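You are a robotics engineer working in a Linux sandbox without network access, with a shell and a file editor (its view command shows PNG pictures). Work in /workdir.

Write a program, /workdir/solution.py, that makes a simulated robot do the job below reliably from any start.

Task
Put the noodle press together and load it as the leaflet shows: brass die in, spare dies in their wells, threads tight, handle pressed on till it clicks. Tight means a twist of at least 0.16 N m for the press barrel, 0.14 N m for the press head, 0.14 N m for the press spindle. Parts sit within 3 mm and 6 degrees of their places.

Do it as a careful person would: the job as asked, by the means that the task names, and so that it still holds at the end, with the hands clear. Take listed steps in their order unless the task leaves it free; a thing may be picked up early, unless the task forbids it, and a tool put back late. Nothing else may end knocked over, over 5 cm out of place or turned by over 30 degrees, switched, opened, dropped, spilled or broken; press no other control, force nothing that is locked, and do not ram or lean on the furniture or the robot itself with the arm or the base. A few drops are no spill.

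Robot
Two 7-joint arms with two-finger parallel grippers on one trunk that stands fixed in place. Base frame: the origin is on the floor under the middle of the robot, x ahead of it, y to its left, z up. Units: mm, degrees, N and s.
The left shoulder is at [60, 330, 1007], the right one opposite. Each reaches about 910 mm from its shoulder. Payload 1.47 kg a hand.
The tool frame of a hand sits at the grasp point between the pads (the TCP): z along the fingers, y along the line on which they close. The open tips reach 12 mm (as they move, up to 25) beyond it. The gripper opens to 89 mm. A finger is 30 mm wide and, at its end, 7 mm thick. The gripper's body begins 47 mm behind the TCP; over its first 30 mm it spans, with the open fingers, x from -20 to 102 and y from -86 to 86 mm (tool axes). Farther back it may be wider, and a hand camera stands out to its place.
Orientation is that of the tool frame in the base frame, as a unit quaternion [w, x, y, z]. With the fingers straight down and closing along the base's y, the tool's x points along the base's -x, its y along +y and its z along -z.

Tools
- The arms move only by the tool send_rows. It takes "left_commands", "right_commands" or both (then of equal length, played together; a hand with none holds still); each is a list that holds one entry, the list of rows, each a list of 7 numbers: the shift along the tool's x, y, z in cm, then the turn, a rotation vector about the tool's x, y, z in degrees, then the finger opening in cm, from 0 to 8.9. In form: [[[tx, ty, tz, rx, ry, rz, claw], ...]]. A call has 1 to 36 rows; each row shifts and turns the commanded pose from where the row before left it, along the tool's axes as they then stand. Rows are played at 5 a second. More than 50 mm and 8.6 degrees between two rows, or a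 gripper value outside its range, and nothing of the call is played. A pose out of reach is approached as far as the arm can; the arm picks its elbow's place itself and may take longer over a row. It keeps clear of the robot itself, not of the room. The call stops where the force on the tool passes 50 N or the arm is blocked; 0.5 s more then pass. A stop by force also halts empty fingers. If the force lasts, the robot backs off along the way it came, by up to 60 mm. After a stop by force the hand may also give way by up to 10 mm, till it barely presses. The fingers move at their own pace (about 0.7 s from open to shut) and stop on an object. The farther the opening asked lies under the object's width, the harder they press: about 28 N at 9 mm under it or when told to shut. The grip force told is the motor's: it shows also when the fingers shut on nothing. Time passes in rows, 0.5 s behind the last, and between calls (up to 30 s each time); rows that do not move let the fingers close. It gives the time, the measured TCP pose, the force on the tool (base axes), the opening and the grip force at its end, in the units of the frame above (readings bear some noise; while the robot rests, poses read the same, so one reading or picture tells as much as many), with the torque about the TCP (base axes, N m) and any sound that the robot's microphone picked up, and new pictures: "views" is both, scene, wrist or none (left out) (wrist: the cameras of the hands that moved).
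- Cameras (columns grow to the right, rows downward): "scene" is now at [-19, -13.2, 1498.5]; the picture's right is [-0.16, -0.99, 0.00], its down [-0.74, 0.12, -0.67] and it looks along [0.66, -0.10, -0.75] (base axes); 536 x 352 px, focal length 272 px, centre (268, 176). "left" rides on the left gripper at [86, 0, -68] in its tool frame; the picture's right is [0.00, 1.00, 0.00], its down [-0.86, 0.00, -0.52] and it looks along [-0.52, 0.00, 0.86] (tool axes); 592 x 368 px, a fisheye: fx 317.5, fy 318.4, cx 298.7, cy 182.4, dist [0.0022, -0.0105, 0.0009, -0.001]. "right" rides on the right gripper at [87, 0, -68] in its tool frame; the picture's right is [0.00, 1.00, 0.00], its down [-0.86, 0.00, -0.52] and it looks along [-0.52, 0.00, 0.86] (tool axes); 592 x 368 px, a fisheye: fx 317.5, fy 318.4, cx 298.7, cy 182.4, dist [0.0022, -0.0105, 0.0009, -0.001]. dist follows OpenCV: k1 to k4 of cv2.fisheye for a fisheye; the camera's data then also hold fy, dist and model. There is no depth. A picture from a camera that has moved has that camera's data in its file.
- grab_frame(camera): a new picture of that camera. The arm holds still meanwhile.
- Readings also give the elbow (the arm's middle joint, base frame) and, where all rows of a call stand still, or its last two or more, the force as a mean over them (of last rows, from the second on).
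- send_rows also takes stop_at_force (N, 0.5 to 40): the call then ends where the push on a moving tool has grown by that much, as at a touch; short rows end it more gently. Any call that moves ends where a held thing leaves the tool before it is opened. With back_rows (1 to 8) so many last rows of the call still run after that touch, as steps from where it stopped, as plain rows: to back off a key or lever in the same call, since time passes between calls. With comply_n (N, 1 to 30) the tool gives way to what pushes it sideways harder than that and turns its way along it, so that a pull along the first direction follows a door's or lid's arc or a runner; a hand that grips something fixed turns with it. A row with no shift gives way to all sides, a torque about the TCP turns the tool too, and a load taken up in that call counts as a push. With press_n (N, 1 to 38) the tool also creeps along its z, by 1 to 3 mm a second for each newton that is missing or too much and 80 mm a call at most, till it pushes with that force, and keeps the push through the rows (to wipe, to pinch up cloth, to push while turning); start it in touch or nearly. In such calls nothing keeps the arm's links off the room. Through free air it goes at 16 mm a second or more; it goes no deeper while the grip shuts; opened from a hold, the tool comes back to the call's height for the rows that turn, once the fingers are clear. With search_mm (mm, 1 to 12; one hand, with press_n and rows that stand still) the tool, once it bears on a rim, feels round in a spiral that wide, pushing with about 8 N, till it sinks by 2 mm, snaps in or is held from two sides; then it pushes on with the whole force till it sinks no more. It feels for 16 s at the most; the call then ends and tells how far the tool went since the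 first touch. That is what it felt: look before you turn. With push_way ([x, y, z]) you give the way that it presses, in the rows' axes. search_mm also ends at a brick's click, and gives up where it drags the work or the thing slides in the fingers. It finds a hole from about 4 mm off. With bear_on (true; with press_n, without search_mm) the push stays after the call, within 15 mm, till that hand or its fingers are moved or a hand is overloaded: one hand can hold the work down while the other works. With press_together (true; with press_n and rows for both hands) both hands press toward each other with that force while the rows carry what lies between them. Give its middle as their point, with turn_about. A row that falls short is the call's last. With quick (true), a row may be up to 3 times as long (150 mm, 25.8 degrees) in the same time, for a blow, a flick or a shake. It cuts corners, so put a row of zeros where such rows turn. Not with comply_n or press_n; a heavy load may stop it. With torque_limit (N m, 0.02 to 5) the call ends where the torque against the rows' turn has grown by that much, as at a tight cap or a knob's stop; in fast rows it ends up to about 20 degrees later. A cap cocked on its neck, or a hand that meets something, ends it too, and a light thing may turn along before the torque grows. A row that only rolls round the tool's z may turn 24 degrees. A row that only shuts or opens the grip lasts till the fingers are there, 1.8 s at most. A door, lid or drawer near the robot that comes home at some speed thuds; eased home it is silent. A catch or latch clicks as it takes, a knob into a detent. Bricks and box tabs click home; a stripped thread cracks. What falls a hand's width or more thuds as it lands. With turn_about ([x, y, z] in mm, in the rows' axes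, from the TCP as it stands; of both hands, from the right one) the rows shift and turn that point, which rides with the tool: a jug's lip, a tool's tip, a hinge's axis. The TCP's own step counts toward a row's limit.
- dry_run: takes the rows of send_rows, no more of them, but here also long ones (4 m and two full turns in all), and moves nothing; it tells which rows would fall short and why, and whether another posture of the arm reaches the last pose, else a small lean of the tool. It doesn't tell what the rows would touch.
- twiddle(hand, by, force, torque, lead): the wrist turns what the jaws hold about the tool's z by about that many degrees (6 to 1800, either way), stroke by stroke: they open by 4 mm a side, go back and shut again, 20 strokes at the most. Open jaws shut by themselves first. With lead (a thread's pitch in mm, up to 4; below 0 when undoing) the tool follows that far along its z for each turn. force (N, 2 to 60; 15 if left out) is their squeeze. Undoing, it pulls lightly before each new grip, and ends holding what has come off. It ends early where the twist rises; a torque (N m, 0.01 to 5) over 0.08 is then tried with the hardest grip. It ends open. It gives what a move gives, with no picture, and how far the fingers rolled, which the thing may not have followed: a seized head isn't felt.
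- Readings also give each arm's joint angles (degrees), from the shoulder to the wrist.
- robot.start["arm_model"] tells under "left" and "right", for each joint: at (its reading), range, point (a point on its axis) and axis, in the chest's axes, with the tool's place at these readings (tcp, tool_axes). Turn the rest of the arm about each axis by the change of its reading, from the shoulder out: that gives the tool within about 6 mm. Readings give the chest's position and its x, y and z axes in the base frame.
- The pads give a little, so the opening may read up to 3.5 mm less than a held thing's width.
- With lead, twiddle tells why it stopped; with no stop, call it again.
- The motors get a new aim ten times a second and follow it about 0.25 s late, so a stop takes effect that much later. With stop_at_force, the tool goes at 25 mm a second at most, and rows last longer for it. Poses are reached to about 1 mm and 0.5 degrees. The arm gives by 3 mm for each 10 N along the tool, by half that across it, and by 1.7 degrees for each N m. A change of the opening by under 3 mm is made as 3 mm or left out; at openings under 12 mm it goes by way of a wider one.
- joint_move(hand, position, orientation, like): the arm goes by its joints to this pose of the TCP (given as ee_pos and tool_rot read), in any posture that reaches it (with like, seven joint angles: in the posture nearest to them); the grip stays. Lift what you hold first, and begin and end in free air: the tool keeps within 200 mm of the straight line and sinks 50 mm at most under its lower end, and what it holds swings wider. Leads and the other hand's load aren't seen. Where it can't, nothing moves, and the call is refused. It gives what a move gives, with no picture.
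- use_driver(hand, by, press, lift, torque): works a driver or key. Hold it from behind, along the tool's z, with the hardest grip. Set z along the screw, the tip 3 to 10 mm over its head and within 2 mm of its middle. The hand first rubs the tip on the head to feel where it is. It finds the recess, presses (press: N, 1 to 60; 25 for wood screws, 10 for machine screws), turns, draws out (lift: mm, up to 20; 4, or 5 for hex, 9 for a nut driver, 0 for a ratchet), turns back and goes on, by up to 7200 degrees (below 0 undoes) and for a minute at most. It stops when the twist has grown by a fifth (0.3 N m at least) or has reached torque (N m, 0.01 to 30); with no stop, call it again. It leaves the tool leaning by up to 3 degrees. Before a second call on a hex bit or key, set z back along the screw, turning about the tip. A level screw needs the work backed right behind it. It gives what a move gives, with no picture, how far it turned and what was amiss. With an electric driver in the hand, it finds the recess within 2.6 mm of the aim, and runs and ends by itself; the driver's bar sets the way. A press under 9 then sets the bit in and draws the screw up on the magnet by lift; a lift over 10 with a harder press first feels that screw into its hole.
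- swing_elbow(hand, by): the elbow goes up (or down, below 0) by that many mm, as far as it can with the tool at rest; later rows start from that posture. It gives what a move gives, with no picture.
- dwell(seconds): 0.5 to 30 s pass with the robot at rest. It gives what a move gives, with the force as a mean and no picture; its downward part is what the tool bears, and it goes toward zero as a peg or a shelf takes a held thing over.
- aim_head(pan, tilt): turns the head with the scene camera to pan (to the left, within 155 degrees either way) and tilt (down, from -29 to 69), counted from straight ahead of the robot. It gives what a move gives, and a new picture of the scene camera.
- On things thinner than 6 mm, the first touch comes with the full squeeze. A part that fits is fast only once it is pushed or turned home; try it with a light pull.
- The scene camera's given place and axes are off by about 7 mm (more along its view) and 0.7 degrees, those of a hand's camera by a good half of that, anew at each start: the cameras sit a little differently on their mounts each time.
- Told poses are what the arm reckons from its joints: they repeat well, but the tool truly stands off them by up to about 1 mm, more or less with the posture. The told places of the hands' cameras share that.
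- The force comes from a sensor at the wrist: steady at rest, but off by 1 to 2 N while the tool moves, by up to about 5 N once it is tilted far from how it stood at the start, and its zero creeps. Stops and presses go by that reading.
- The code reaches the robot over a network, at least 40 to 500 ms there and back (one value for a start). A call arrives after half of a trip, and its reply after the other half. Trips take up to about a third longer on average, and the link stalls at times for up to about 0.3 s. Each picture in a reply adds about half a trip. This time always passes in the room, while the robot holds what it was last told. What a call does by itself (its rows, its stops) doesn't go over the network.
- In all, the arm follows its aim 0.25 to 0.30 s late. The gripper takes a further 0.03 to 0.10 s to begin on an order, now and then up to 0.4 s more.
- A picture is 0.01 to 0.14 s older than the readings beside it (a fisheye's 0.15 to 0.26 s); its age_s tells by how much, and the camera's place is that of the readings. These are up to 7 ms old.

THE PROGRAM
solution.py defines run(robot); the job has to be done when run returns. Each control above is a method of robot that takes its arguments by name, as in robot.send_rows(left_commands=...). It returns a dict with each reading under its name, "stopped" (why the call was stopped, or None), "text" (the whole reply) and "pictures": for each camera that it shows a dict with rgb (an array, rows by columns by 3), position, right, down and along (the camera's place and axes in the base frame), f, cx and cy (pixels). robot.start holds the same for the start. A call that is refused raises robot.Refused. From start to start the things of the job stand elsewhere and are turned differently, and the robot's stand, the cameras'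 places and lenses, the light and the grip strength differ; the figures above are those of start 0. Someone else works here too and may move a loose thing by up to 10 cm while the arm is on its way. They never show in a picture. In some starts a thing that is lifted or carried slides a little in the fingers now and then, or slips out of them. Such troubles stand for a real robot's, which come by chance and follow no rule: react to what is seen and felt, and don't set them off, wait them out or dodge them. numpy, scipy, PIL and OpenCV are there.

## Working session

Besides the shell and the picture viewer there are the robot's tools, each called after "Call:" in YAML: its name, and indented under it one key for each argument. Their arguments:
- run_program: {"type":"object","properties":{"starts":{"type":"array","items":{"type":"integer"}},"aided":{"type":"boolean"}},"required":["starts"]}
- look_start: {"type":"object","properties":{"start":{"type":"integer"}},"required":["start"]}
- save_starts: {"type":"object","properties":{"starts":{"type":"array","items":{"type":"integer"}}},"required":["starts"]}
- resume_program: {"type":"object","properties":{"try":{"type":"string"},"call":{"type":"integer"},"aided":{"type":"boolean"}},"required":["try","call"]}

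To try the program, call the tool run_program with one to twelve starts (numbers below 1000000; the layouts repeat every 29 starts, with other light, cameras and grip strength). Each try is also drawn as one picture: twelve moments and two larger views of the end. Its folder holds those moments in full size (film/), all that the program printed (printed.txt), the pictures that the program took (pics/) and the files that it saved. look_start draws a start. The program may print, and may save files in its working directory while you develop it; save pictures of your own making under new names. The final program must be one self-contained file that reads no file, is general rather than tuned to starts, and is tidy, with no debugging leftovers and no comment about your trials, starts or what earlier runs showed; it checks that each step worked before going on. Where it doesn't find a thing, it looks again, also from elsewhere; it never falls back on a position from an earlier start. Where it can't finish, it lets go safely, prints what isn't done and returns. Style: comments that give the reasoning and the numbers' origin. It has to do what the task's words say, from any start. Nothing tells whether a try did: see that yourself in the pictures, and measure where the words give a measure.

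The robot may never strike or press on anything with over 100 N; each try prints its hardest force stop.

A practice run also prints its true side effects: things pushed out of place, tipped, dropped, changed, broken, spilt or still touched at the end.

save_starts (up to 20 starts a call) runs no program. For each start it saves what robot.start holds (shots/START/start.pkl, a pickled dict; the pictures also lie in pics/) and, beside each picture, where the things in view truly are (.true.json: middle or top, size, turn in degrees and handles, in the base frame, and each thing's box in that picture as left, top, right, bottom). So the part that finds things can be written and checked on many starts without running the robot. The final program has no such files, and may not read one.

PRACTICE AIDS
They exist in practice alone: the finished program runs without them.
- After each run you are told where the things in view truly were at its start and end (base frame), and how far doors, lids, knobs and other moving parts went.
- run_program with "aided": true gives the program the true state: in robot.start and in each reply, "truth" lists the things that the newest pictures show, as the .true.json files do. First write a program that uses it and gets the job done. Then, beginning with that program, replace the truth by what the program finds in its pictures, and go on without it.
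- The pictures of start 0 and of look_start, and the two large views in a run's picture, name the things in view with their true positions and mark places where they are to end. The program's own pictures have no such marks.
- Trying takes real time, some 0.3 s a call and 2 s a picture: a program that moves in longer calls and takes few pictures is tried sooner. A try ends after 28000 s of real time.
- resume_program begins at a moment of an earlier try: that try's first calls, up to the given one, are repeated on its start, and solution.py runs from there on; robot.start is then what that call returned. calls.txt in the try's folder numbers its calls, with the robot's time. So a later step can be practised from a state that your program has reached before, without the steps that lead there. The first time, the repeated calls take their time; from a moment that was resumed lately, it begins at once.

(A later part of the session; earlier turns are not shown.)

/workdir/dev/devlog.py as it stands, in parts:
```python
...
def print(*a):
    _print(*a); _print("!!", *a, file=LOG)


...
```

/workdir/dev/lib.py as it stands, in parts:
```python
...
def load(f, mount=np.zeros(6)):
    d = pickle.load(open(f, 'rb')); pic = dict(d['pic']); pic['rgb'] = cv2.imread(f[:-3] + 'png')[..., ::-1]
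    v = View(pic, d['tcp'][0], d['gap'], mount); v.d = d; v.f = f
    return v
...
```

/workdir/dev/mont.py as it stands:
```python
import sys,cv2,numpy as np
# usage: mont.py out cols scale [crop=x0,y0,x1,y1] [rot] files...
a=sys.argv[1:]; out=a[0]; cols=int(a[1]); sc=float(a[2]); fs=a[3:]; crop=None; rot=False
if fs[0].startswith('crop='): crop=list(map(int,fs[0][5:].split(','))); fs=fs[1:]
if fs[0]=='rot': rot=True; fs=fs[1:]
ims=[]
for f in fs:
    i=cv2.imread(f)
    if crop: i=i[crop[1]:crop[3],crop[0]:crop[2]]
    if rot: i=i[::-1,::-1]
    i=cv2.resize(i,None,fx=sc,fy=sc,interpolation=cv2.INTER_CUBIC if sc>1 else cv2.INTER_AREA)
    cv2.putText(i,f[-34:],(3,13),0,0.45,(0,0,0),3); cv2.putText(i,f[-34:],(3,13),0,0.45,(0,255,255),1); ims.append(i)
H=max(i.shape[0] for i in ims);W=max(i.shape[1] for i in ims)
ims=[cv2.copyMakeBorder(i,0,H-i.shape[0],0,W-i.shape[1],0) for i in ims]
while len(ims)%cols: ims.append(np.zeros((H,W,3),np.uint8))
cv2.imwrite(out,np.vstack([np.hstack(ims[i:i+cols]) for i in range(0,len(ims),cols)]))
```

```bash
cd /workdir && grep -n -A22 'v045_l_regard_barrel' runs/036_start31/log.txt | cut -c1-170; grep -n -A8 'INJECT barrel' runs/036_start33/log.txt | cut -c1-170;  grep -n -A28 'v040_l_regard_barrel' runs/036_start33/log.txt | cut -c1-170; python3 dev/mont.py /tmp/m.png 3 1 runs/036_start31/v04[89]*.png runs/036_start33/v029*.png runs/036_start33/v04[1-3]*.png
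```

```text
72:* v045_l_regard_barrel study n3 lk0.77 [605.6 360.7 734.6] err[ 0.6 -1.3 -0.4]
73-* plan barrel left lean16 tilt0 take0 foot[-20.4   0.0  74.9] put[691.5 -54.8 870.2] h19 l16 sw100 real440
74-* v046_l_pick_barrel locate lk0.70 err[ 0.3 -1.6 -0.4]
75-* v047_l_pick_barrel locate lk0.63 err[ 0.4 -1.3 -0.4]
76- pick<fetch t251 l n1 h6 l16 d[ 0.2 -0.5  0.2] F[-0.1  0.7 -0.1] Tz-0.04 g70.5/0  
77- pick<fetch t254 l n9 h5 l16 d[0.0 0.1 0.4] F[-0.3  0.3  0.2] Tz-0.01 g70.5/0  
78- pick<fetch t256 l n0 h5 l16 d[0.1 0.1 0.2] F[-0.3  0.4  0.1] Tz-0.02 g54.0/28  
79-* v048_l_pick_barrel locate lk0.54 err[ 0.5 -0.4 -0.4]
80- pick<fetch t257 l n2 h5 l16 d[ 0.2 -0.1 -0.2] F[-0.1  0.4 -1.4] Tz-0.02 g54.0/28 foot10.8  
81-* v049_l_fetch_barrel slide lk0.33 by[-2.5  0.0  8.8] err[7.1 2.3 5.2]
82-* v049_l_fetch_barrel refit lk0.59 err[-0.4 -1.2 -0.4]
83- lower<engage t265 l n1 h19 l16 d[1.1 0.2 1.6] F[-0.1  2.2  4.2] Tz-0.01 g53.2/28 foot66.6  
84- lower<engage t266 l n1 h19 l16 d[-0.1 -0.2  1.2] F[-0.3  2.5  5.7] Tz-0.02 g53.2/28 foot66.2  
85- lower<engage t267 l n1 h19 l16 d[-0.2 -0.4  1.2] F[-1.3  3.1  7.3] Tz-0.01 g53.2/27 foot66.2  
86- lower<engage t269 l n9 h19 l16 d[0.0 0.0 0.0] F[-0.4  0.9 -0.6] Tz-0.04 g53.2/28 foot65.9  the force on the tool changed by as much as was a 
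87- lower<engage t270 l n1 h19 l15 d[-0.9 -0.5  1.4] F[-1.1 -0.1  2.0] Tz-0.04 g53.2/27 foot66.4  
88- lower<engage t271 l n1 h19 l16 d[0.0 0.7 1.0] F[-1.1  0.6  3.2] Tz-0.04 g53.2/28 foot66.0  
89- lower<engage t272 l n1 h19 l16 d[0.2 0.9 1.0] F[-2.0  2.0  4.5] Tz-0.02 g53.2/27 foot66.0  
90- lower<engage t274 l n8 h19 l16 d[0.0 0.0 0.0] F[-0.2  1.0  1.8] Tz0.01 g53.2/27 foot65.9  the force on the tool changed by as much as was a 
91- lower<engage t275 l n1 h18 l16 d[ 0.4 -1.1  1.0] F[0.6 0.6 0.1] Tz-0.02 g53.2/27 foot66.1  
92- lower<engage t276 l n1 h19 l16 d[ 0.3 -0.7  1.1] F[ 1.2 -0.5  2.8] Tz0.00 g53.2/27 foot66.1  
93- lower<engage t277 l n1 h19 l16 d[-0.0 -0.7  1.0] F[ 1.4 -0.7  3.8] Tz-0.04 g53.2/27 foot66.1  
94- lower<engage t279 l n9 h19 l16 d[0.0 0.0 0.0] F[ 0.8 -0.2  1.0] Tz-0.04 g53.2/27 foot66.0  the force on the tool changed by as much as was a 
41:## INJECT barrel at 16/17 foot [691.0 -53.6 809.8] rel [-0.4 -0.3 74.6] 
42-* v029_l_fetch_barrel slide lk0.54 by[-3.6  0.0 12.8] err[-0.0  0.4  3.5]
43-* v029_l_fetch_barrel refit lk0.57 err[0.7 0.8 0.2]
44- lower<engage t141 l n1 h19 l16 d[ 0.0 -0.1 -1.4] F[ 0.3  0.1 -1.4] Tz-0.01 g53.2/27 foot63.6  
45- lower<engage t142 l n1 h19 l16 d[ 0.3 -0.3  0.3] F[ 0.2  0.4 -1.4] Tz-0.02 g53.2/27 foot65.3  
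46- lower<engage t143 l n1 h19 l16 d[ 0.4 -0.3  0.4] F[ 0.3  0.4 -1.5] Tz-0.01 g53.2/27 foot65.4  
47- lower<engage t144 l n1 h19 l16 d[-0.7  0.6 -0.2] F[ 0.1  0.2 -1.3] Tz0.00 g53.2/27 foot64.8  
48- lower<engage t146 l n9 h19 l16 d[0.0 0.0 0.0] F[0.3 0.3 0.4] Tz-0.01 g53.2/27 foot61.8  the force on the tool changed by as much as was a 
49- lower<engage t147 l n1 h19 l16 d[-0.3 -0.4 -0.5] F[ 0.3  0.2 -1.4] Tz0.00 g53.2/26 foot64.5  
115:* v040_l_regard_barrel study n3 lk0.81 [597.3 361.5 735.2] err[0.3 0.5 0.2]
116-* plan barrel left lean16 tilt0 take0 foot[-20.4   0.0  74.9] put[689.8 -53.1 870.8] h19 l16 sw100 real598
117-* v041_l_pick_barrel locate lk0.70 err[0.6 0.9 0.2]
118-* v042_l_pick_barrel locate lk0.67 err[0.2 0.5 0.2]
119- pick<fetch t264 l n1 h3 l16 d[0.3 0.3 0.2] F[0.5 0.2 0.5] Tz-0.01 g69.6/0  
120- pick<fetch t266 l n9 h3 l16 d[ 0.2 -0.4  0.2] F[0.7 0.3 0.7] Tz0.01 g69.6/0  
121- pick<fetch t268 l n0 h3 l16 d[0.0 0.4 0.3] F[0.4 0.3 0.7] Tz0.01 g52.8/28  
122-* v043_l_pick_barrel locate lk0.58 err[0.5 0.4 0.2]
123- pick<fetch t269 l n2 h3 l16 d[ 0.0  0.1 -0.4] F[ 0.5  0.0 -0.9] Tz0.01 g52.8/28 foot10.6  
124-!! Trouble: the left hand did not arrive (51 mm off).
125- free_hand t276 l n7 h18 l16 d[  0.9   3.2 -14.6] F[ 0.8  0.3 -1.0] Tz0.01 g52.8/28 foot106.3  
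126-!! Trouble: the left hand did not arrive (14 mm off).
127- free_hand t283 l n7 h4 l16 d[-0.4  0.6 -2.9] F[ 0.8  0.2 -0.8] Tz0.01 g52.8/28 foot22.2  
128- set_down<free_hand t287 l n9 h3 l16 d[0.0 0.0 0.0] F[1.0 0.1 0.6] Tz0.00 g52.8/28 foot-0.5  the force on the tool changed by as much as was a 
129- let_go<set_down t288 l n0 h3 l16 d[0.0 0.0 0.0] F[0.6 0.1 0.6] Tz0.00 g65.7/0 foot-0.5  
130- let_go<set_down t290 l n5 h3 l16 d[ 0.1 -0.2 -0.1] F[0.5 0.1 0.5] Tz0.00 g65.7/0  
131-* v051_r_survey_ survey stand [690.9 -52.8 735.2] err[-0.1  0.2  0.2] leaflet [883.0  33.0 735.2]
132-     silver die [ 609.9 -235.9  735.2] t0 err[-0.1  1.1  0.2]
133-     black die [660.9 233.6 735.2] t0 err[-0.1  0.6  0.2]
134-     head [728.0 151.7 735.2] t0 err[1.0 0.7 0.2]
135-     dough [ 575.0 -161.2  735.2] t0 err[ 1.0 -0.2  0.2]
136-     piston [ 540.0 -336.2  735.2] t0 err[-1.0  0.8  0.2]
137-     handle [ 744.0 -276.1  735.2] t0 err[-1.0  1.9  0.2] tilt 0/0 way -254/-74.0
138-     holder [ 763.9 -363.3  735.2] t0 
139-     spindle [ 763.9 -363.4  735.2] t0 err[-1.1  1.6  0.2]
140-     barrel [600.3 360.6 735.2] t0 err[0.3 0.6 0.2]
141-!! Trouble: the barrel is no longer where it was.
142- free_hand t332 l n0 h3 l30 d[0.1 0.0 0.0] F[0.6 0.6 0.5] Tz-0.03 g71.5/0  
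143- free_hand t334 l n5 h3 l30 d[0.0 0.5 0.3] F[0.3 0.7 0.3] Tz-0.04 g71.5/0  
```

View /tmp/m.png

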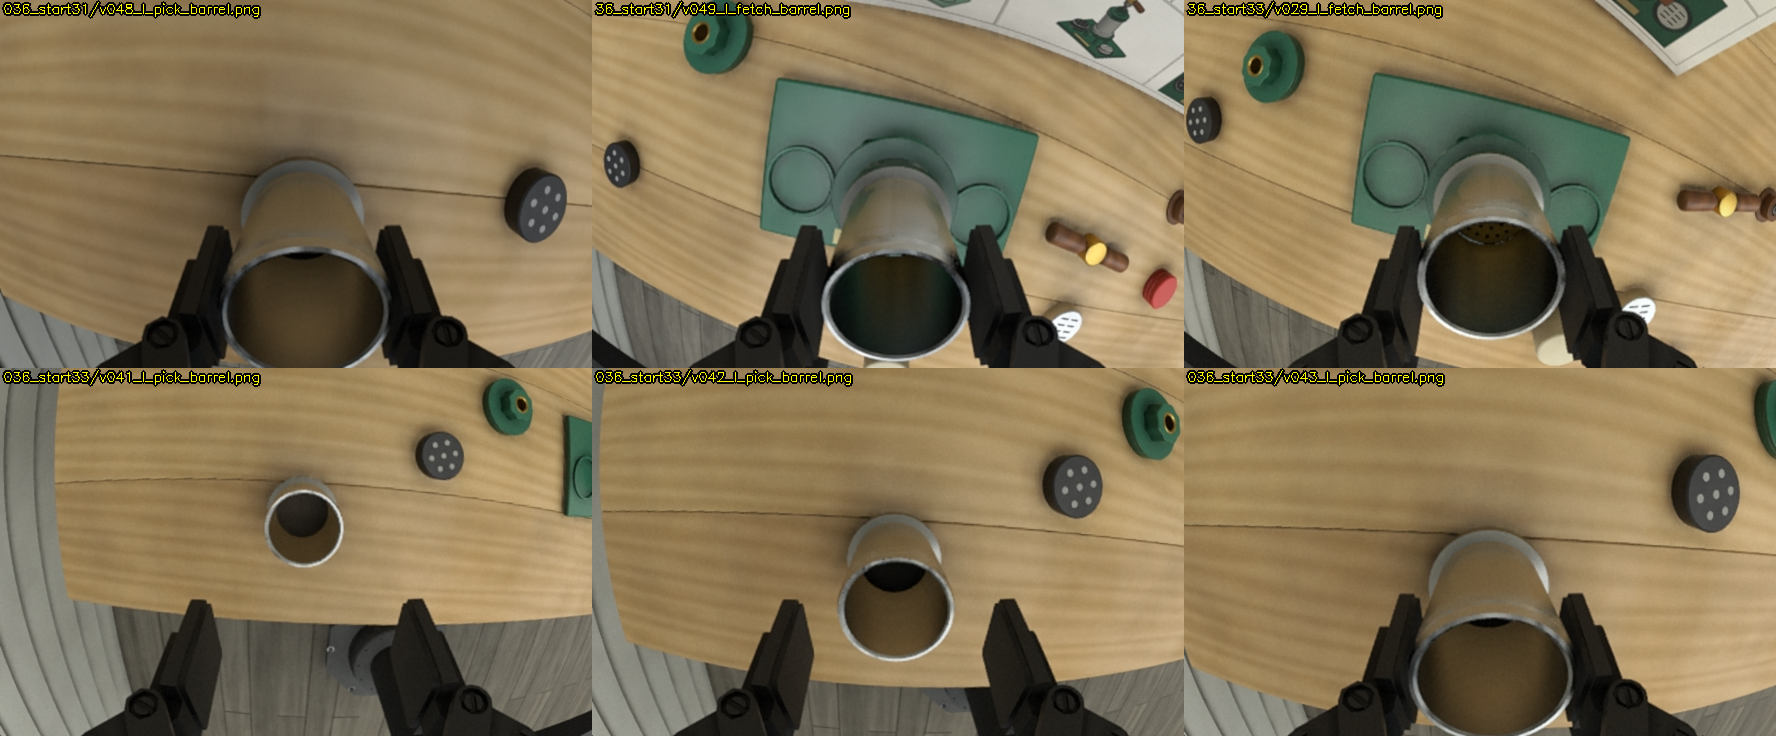

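```bash
cd /workdir && awk '$2>266 && $2<290' runs/036_start33/calls.txt | tr '\n' ';'; cat > solution.py <<'EOF'
def run(robot):
    print(robot.start["text"][:1800])
    print([(j["range"]) for j in robot.start.get("arm_model", {}).get("left", [])[:0]])
EOF
```

```text
168 266.1 s send_rows;169 267.5 s send_rows;170 267.6 s grab_frame;171 269.1 s send_rows;172 274.1 s send_rows;173 275.5 s send_rows;174 280.5 s send_rows;175 282.7 s send_rows;176 284.4 s send_rows;177 286.6 s send_rows;178 288.1 s send_rows;
```

Call:
resume_program:
  try: "036_start33"
  call: 172
  aided: true

```text
start 33: the program crashed; ended at 274 s after 0 calls; force stops 0; side effects: noodle barrel is still touched; picture: runs/047_start33/film.png
truly, at the start (base frame, mm): noodle press stand middle [691.0, -54.0, 765.0], turned -85.0 degrees; brass die middle [562.0, 94.0, 744.0], turned -124.0 degrees; dough roll middle [574.0, -161.0, 757.0], turned -119.0 degrees; press piston middle [541.0, -337.0, 747.0], turned -80.0 degrees; silver die middle [610.0, -237.0, 744.0], turned -74.0 degrees; black die middle [661.0, 233.0, 744.0], turned -72.0 degrees; press barrel middle [765.0, 239.0, 780.0], turned -97.0 degrees; press head middle [727.0, 151.0, 751.0], turned -83.0 degrees; press spindle middle [765.0, -365.0, 773.0], turned -90.0 degrees; press handle middle [745.0, -278.0, 745.0], turned -74.0 degrees
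truly, at the end (base frame, mm): noodle press stand middle [691.0, -53.0, 765.0], turned -85.0 degrees; brass die middle [691.0, -54.0, 796.0], turned -126.0 degrees; dough roll middle [574.0, -161.0, 757.0], turned -119.0 degrees; press piston middle [541.0, -337.0, 747.0], turned -80.0 degrees; silver die middle [610.0, -237.0, 744.0], turned -74.0 degrees; black die middle [661.0, 233.0, 744.0], turned -72.0 degrees; press barrel middle [672.0, -11.0, 876.0], turned -62.0 degrees; press head middle [727.0, 151.0, 751.0], turned -83.0 degrees; press spindle middle [765.0, -365.0, 773.0], turned -90.0 degrees; press handle middle [745.0, -278.0, 745.0], turned -74.0 degrees; leaflet middle [978.0, -1.0, 868.0], turned -106.0 degrees
t: 274.1
left_ee_pos: [671.9, -11.2, 909.2]
left_tool_rot: [-0.019, 0.979, 0.148, 0.139]
left_contact_force: [0.0, -0.2, -1.0]
left_torque: [-0.01, 0.05, 0.01]
left_finger_gap: 52.8
left_finger_force: 27.3
left_joint angles: [175.4, -73.6, -91.4, 66.0, -90.1, 92.0, 78.1]
left_elbow: [344.9, 300.1, 1089.1]
left hand out of reach, approached as far as the arm can: row 20 (row 20: joint 1 at its end (1 is at the shoulder); short by 8.0 mm and 0.0 degrees)
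right_ee_pos: [541.1, -420.7, 974.4]
right_tool_rot: [-0.002, 0.984, 0.003, 0.177]
right_contact_force: [0.0, -0.2, 0.4]
right_torque: [0.03, 0.04, 0.0]
right_finger_gap: 60.1
right_finger_force: 0.0
right_joint angles: [-28.1, -9.4, 15.7, 132.4, 11.6, 37.2, -20.5]
right_elbow: [68.1, -317.9, 1304.1]
left joints allow a turn about the tool's z of: [250.0, -90.0]
chest position: [0.0, 0.1, 1007.0]
chest axes: [[1.0, 0.0001, 0.0], [-0.0001, 1.0, 0.0001], [0.0, -0.0001, 1.0]]
head pan, tilt: [-2.3, 49.2]
Traceback (most recent call last):
  File "solution.py", line 3, in run
    print([(j["range"]) for j in robot.start.get("arm_model", {}).get("left", [])[:0]])
                                 ~~~~~~~~~~~~~~~~~~~~~~~~~~~~~~~~~~~~~~~~~~~~~~~~^^^^
KeyError: slice(None, 0, None)
```

```bash
cd /workdir && python3 -c "
import pickle,glob
f=sorted(glob.glob('shots/*/start.pkl'))[0]; s=pickle.load(open(f,'rb'))
print(s['arm_model']['left'])"
```

```text
{'at': [-32.67, -15.01, -1.35, 113.11, -0.36, 81.95, 146.03], 'range': [[-175.0, 175.0], [-116.0, 118.0], [-175.0, 175.0], [-3.0, 181.0], [-175.0, 175.0], [-95.0, 178.0], [-175.0, 175.0]], 'point': [[60.0, 330.0, 0.0], [60.0, 330.0, 0.0], [-3.9, 289.0, 283.0], [38.1, 317.4, 296.6], [328.3, 513.2, 325.1], [328.3, 513.2, 325.1], [391.3, 555.6, 228.0]], 'axis': [[0.0, 0.0, -1.0], [-0.5399, 0.8418, 0.0], [0.218, 0.1398, -0.9659], [-0.5589, 0.8292, -0.0061], [-0.8215, -0.5526, 0.1409], [-0.5581, 0.8298, 0.0001], [0.0008, 0.0004, 1.0]], 'slides': [False, False, False, False, False, False, False], 'tcp': [391.1, 555.5, 78.2], 'tool_axes': [[-1.0, 0.0008, 0.0008], [0.0008, 1.0, -0.0004], [-0.0008, -0.0004, -1.0]]}
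```

```bash
cd /workdir && grep -n -B32 'plan silver die NONE' runs/036_start30/log.txt | grep -E 'survey|^[0-9]+-     |plan' | cut -c1-150 | head -50; python3 dev/mont.py /tmp/m.png 3 1 runs/036_start35/v07[3-5]*.png runs/036_start34/v12[23]*.png runs/036_start31/v098*.png
```

```text
161-* v104_r_survey_ survey stand [687.6 -41.9 734.8] err[-0.4 -0.9 -0.2] leaflet [ 424.0 -291.0  734.8]
162-     head [723.0 153.3 734.8] t0 err[ 0.0 -0.7 -0.2]
163-     silver die [ 660.5 -283.6  734.8] t0 err[-0.5 -0.6 -0.2]
164-     handle [ 736.3 -276.7  734.8] t0 err[-0.7 -0.7 -0.2] tilt 0/0 way 75/-105.0
165-     piston [ 561.6 -334.8  734.8] t0 err[-0.4 -0.8 -0.2]
166-     holder [ 764.0 -365.7  734.8] t0 
167-     dough [ 524.7 -132.2  734.8] t0 err[-0.3 -1.2 -0.2]
168-     spindle [ 764.1 -365.7  734.8] t0 err[-0.9 -0.7 -0.2]
169-     black die [629.1 136.8 733.4] t0 err[ 0.1 -0.2 -1.6]
170-     barrel [829.5  -4.5 766.6] t94 err[-0.3 -1.3 -1.6] tilt 94/94 way -94/176.0 [46s]
172-* plan black die left lean-10 tilt0 take110 foot[ 8.1  0.0 29.0] put[666.3  22.7 777.8] h98 l-10 sw0 real1012
189:* plan silver die NONE real1039
190:* plan silver die NONE real1051 [11s]
194-* v121_r_survey_ survey stand [687.6 -41.9 734.8] err[-0.4 -0.9 -0.2] leaflet [ 424.0 -321.0  734.8]
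195-     head [722.9 153.3 734.8] t0 err[-0.1 -0.7 -0.2]
196-     silver die [ 660.8 -283.6  734.8] t0 err[-0.2 -0.6 -0.2]
197-     handle [ 736.5 -276.7  734.8] t0 err[-0.5 -0.7 -0.2] tilt 0/0 way 75/-105.0
198-     piston [ 561.9 -334.7  734.8] t0 err[-0.1 -0.7 -0.2]
199-     holder [ 764.1 -365.7  734.8] t0 
200-     dough [ 524.7 -132.0  734.8] t0 err[-0.3 -1.0 -0.2]
201-     spindle [ 764.3 -365.6  734.8] t0 err[-0.7 -0.6 -0.2]
202-     barrel [829.2  -4.5 766.7] t94 err[-0.6 -1.3 -1.4] tilt 94/94 way -94/176.0 [32s]
203:* plan silver die NONE real1114
204:* plan silver die NONE real1125 [11s]
```

View /tmp/m.png

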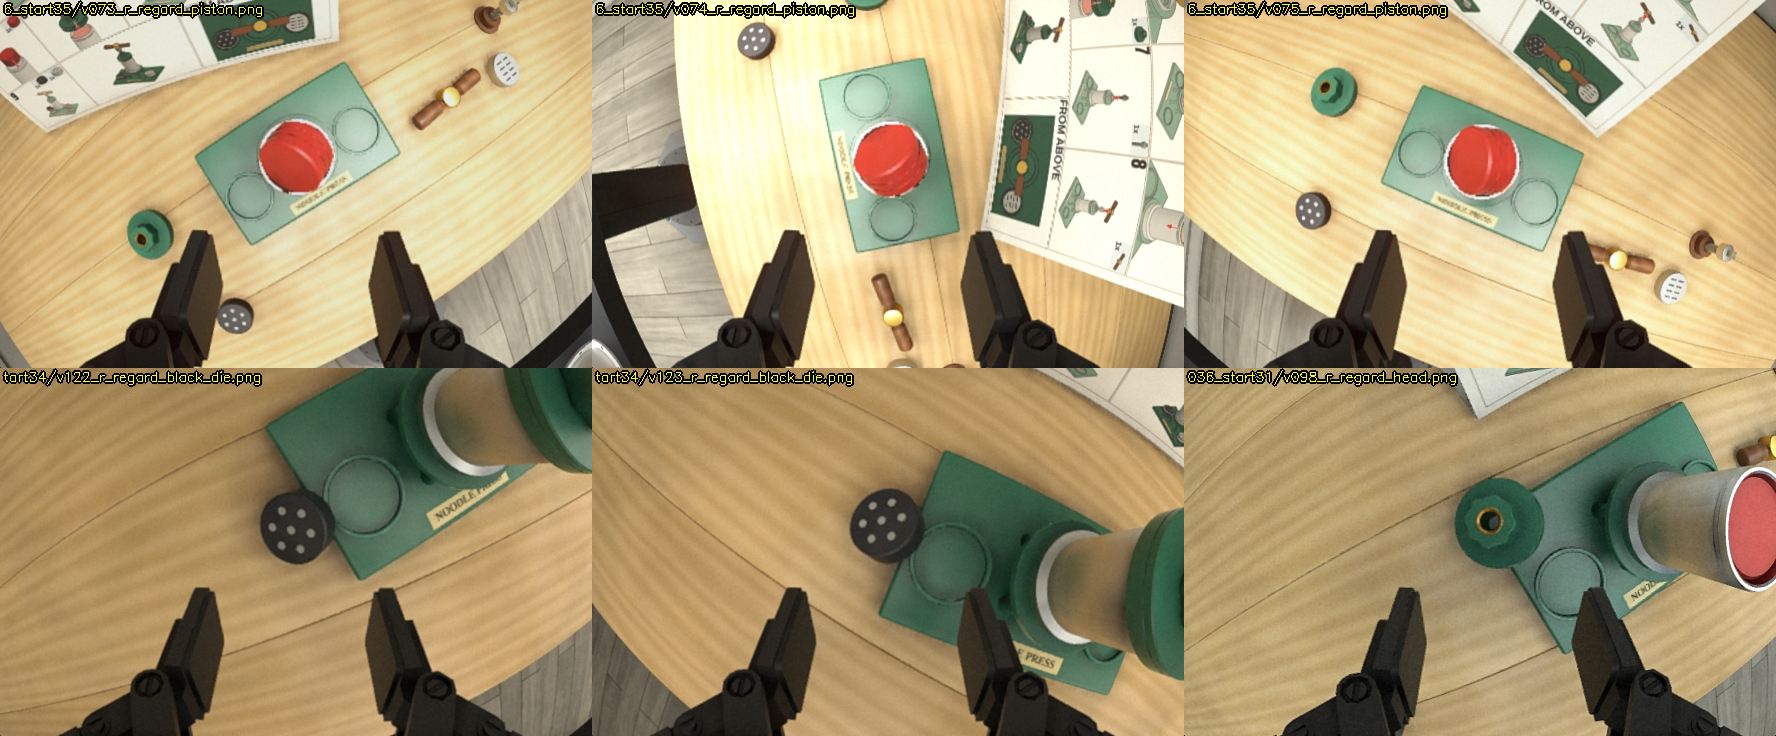

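```bash
cd /workdir && for f in runs/03[0-5]*/log.txt; do grep -B3 -A8 'is not in the' $f | grep -E 'pick<|lower<|travel|!!|MOVED|slide' | cut -c1-140 | sed "s|^|$(basename $(dirname $f) | cut -c1-3,10-) |"; done | head -70; grep -h 'survey stand' runs/03*/log.txt | sed -E 's/.*leaflet //' | awk '{print $1,$2}' | tr -d '[' | awk '{print int($1/50)*50}' | sort -n | uniq -c
```

```text
03018  pick<fetch t346 r n1 h90 l19 d[ 0.2 -0.3  0.0] F[ 0.0 -0.3  0.0] Tz0.00 g59.5/0  
03018  pick<fetch t348 r n5 h90 l19 d[-0.0  0.4 -0.2] F[ 0.0 -0.6  0.4] Tz0.00 g59.5/0  
03018  pick<fetch t350 r n0 h90 l19 d[0.1 0.0 0.2] F[ 0.3 -0.6  0.3] Tz0.00 g53.8/28  
03018 !! Trouble: the dough is not in the right hand.
03018  pick<fetch t401 r n1 h90 l19 d[ 0.2 -0.4  0.6] F[ 0.2 -0.1  0.2] Tz0.00 g60.2/0  
03018  pick<fetch t402 r n1 h90 l19 d[ 0.4 -0.0 -0.3] F[-0.1 -0.1  0.2] Tz-0.01 g60.2/0  
03018  pick<fetch t404 r n0 h90 l19 d[-0.6  0.1  0.1] F[-3.0 -1.2  1.0] Tz0.04 g53.1/28  
03018 !! Trouble: the dough is not in the right hand.
03018  pick<fetch t454 r n1 h80 l13 d[0.4 0.4 0.5] F[ 0.1 -0.1  0.1] Tz0.02 g60.2/0  
03018  pick<fetch t455 r n1 h80 l13 d[-0.7  0.4 -0.5] F[ 0.2 -0.3  0.2] Tz0.03 g60.2/0  
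03018  pick<fetch t457 r n0 h80 l13 d[-0.6  0.0 -0.1] F[-0.9 -1.0  0.4] Tz0.02 g54.1/28  
03018 !! Trouble: the dough is not in the right hand.
03018  pick<fetch t497 l n1 h-60 l25 d[0.7 1.3 0.4] F[-0.3  0.6 -0.9] Tz-0.05 g59.5/0  
03018  pick<fetch t498 l n1 h-60 l25 d[-0.6  0.1 -0.9] F[ 0.0  0.4 -0.8] Tz-0.06 g59.5/0  
03018  pick<fetch t500 l n0 h-60 l25 d[ 0.4  0.7 -0.4] F[ 1.9  0.8 -0.8] Tz-0.06 g53.8/28  
03018 !! Trouble: the dough is not in the left hand.
03018  pick<fetch t538 r n1 h80 l13 d[-0.7  0.6 -0.1] F[ 0.1 -0.2 -0.1] Tz0.02 g60.5/0  
03018  pick<fetch t540 r n5 h80 l13 d[ 0.2 -0.0 -0.2] F[ 0.0 -0.2  0.2] Tz0.02 g60.5/0  
03018  pick<fetch t541 r n0 h80 l13 d[-0.5  0.5  0.4] F[-1.9 -0.6  0.6] Tz0.02 g54.1/28  
03018 !! Trouble: the dough is not in the right hand.
03018  pick<fetch t586 r n1 h80 l13 d[ 0.3 -0.6 -0.2] F[ 0.1 -0.1 -0.1] Tz0.03 g60.5/0  
03018  pick<fetch t588 r n5 h80 l13 d[ 0.1 -0.0 -0.2] F[ 0.1 -0.2  0.1] Tz0.03 g60.5/0  
03018  pick<fetch t590 r n0 h80 l13 d[-0.9  0.0  0.2] F[-2.7 -1.0  0.8] Tz0.02 g54.1/28  
03018 !! Trouble: the dough is not in the right hand.
03021  pick<fetch t313 l n1 h-60 l31 d[0.3 0.6 0.5] F[-0.1  0.4 -0.3] Tz0.00 g59.5/0  
03021  pick<fetch t314 l n1 h-60 l31 d[-0.3 -0.5 -0.7] F[ 0.0  0.2 -0.1] Tz0.00 g59.1/0  
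03021  pick<fetch t315 l n0 h-60 l31 d[ 0.1 -0.2 -0.4] F[0.7 0.5 0.1] Tz0.02 g53.9/28  
03021 !! Trouble: the dough is not in the left hand.
03021  pick<fetch t892 l n0 h110 l-19 d[-0.2  0.7  0.3] F[-0.2  0.5  0.5] Tz0.00 g45.8/28  
03021  pick<fetch t894 l n3 h110 l-19 d[ 0.4 -0.2 -0.1] F[-0.3  0.7 -0.0] Tz-0.01 g45.8/28 foot21.9  
03021 !! Trouble: the black die is not in the left hand.
03021    TRUTH MOVED black die [564.0, 94.0, 744.0] [607.0, 70.0, 744.0] 0
03025  pick<fetch t255 r n0 h10 l10 d[-0.2  0.2  0.1] F[-0.3 -0.2  0.9] Tz0.00 g38.8/2  
03025  pick<fetch t257 r n3 h10 l10 d[ 0.1 -0.3 -0.8] F[-0.4 -0.2 -0.8] Tz-0.01 g38.8/2 foot21.2  
03025 !! Trouble: the dough is not in the right hand.
03025    TRUTH MOVED dough [690.0, -250.0, 757.0] [686.0, -221.0, 757.0] 0
03025  pick<fetch t300 r n1 h10 l10 d[-0.6  0.6  0.3] F[ 0.0 -0.4  0.1] Tz0.01 g60.0/0  
03025  pick<fetch t301 r n1 h10 l10 d[ 0.5 -0.3  0.2] F[-0.3 -0.1  0.0] Tz0.00 g60.0/0  
03025  pick<fetch t302 r n0 h10 l10 d[0.0 0.0 0.0] F[-0.2 -0.2  0.5] Tz0.00 g40.4/0  the held thing left the tool; the commanded pose  
03025 !! Trouble: the dough is not in the right hand.
0304  pick<fetch t332 r n1 h30 l10 d[-0.4  0.1 -0.5] F[0.6 1.0 0.0] Tz-0.01 g59.7/0  
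0304  pick<fetch t334 r n5 h30 l10 d[0.0 0.0 0.2] F[0.5 0.8 0.1] Tz-0.01 g59.7/0  
0304  pick<fetch t336 r n0 h30 l10 d[-0.1  0.7  0.7] F[0.1 1.5 0.3] Tz0.00 g54.1/28  
0304 !! Trouble: the dough is not in the right hand.
0304  pick<fetch t394 r n1 h40 l10 d[-0.1  0.0  0.8] F[0.4 0.8 0.1] Tz-0.01 g59.7/0  
0304  pick<fetch t395 r n1 h40 l10 d[ 0.2 -0.1 -0.6] F[0.4 0.9 0.2] Tz0.00 g59.7/0  
0304  pick<fetch t397 r n0 h40 l10 d[ 0.2 -0.0 -0.4] F[0.6 0.7 0.1] Tz-0.02 g53.1/28  
0304 !! Trouble: the dough is not in the right hand.
0311  pick<fetch t510 r n9 h10 l10 d[-0.1  0.2 -0.3] F[-0.5 -0.3  0.2] Tz0.00 g38.0/0  
0311  pick<fetch t512 r n0 h10 l10 d[0.0 0.1 0.2] F[-0.4 -0.2  0.4] Tz0.00 g21.5/28  
0311 !! Trouble: the spindle is not in the right hand.
0318  pick<fetch t340 r n3 h20 l19 d[-0.2 -0.2 -0.9] F[-0.2 -0.6 -1.0] Tz0.03 g37.7/4 foot21.1  
0318 * v046_r_fetch_dough slide lk0.27 by[0.0 0.0 0.0] err[ 0.1 -0.5 -0.9]
0318 !! Trouble: the dough is not in the right hand.
0318    TRUTH MOVED dough [738.0, -109.0, 925.0] [783.0, -94.0, 827.0] 0
0318  pick<fetch t859 r n5 h88 l37 d[-0.0  0.2 -0.0] F[ 0.1  0.0 -0.4] Tz0.02 g45.6/0  
0318  pick<fetch t861 r n0 h88 l37 d[0.0 0.0 0.3] F[ 0.1 -0.0 -0.4] Tz0.01 g25.9/27  
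0318 !! Trouble: the handle is not in the right hand.
0318    TRUTH MOVED handle [719.0, -284.0, 745.0] [732.0, -289.0, 745.0] 0
0318  pick<fetch t911 r n0 h96 l37 d[-0.1 -0.1 -0.2] F[ 0.4  0.0 -0.3] Tz0.06 g25.9/27  
0318  pick<fetch t913 r n3 h96 l37 d[0.1 0.1 0.1] F[ 0.3  0.1 -1.2] Tz0.03 g25.9/27 foot22.1  
0318 !! Trouble: the handle is not in the right hand.
0318    TRUTH MOVED handle [732.0, -289.0, 745.0] [774.0, -267.0, 745.0] 180
0318  pick<fetch t962 r n0 h-58 l40 d[0.1 0.2 0.3] F[-0.7 -0.5 -1.0] Tz0.08 g25.9/28  
0318  pick<fetch t964 r n3 h-58 l40 d[ 0.2  0.1 -0.5] F[-0.6 -0.6 -2.0] Tz0.10 g25.9/28 foot21.5  
0318 !! Trouble: the handle is not in the right hand.
0318    TRUTH MOVED handle [773.0, -267.0, 745.0] [790.0, -221.0, 745.0] 180
0318 !! Trouble: the handle is not to be seen.
03213  pick<fetch t333 r n0 h0 l10 d[0.0 0.1 0.3] F[-0.1  0.1 -0.2] Tz0.01 g45.6/28  
03213  pick<fetch t335 r n3 h0 l10 d[ 0.5 -0.2  0.3] F[ 0.0  0.1 -0.6] Tz0.00 g45.6/28 foot22.3  
      6 400
     15 800
     69 850
     40 900
     10 950
```

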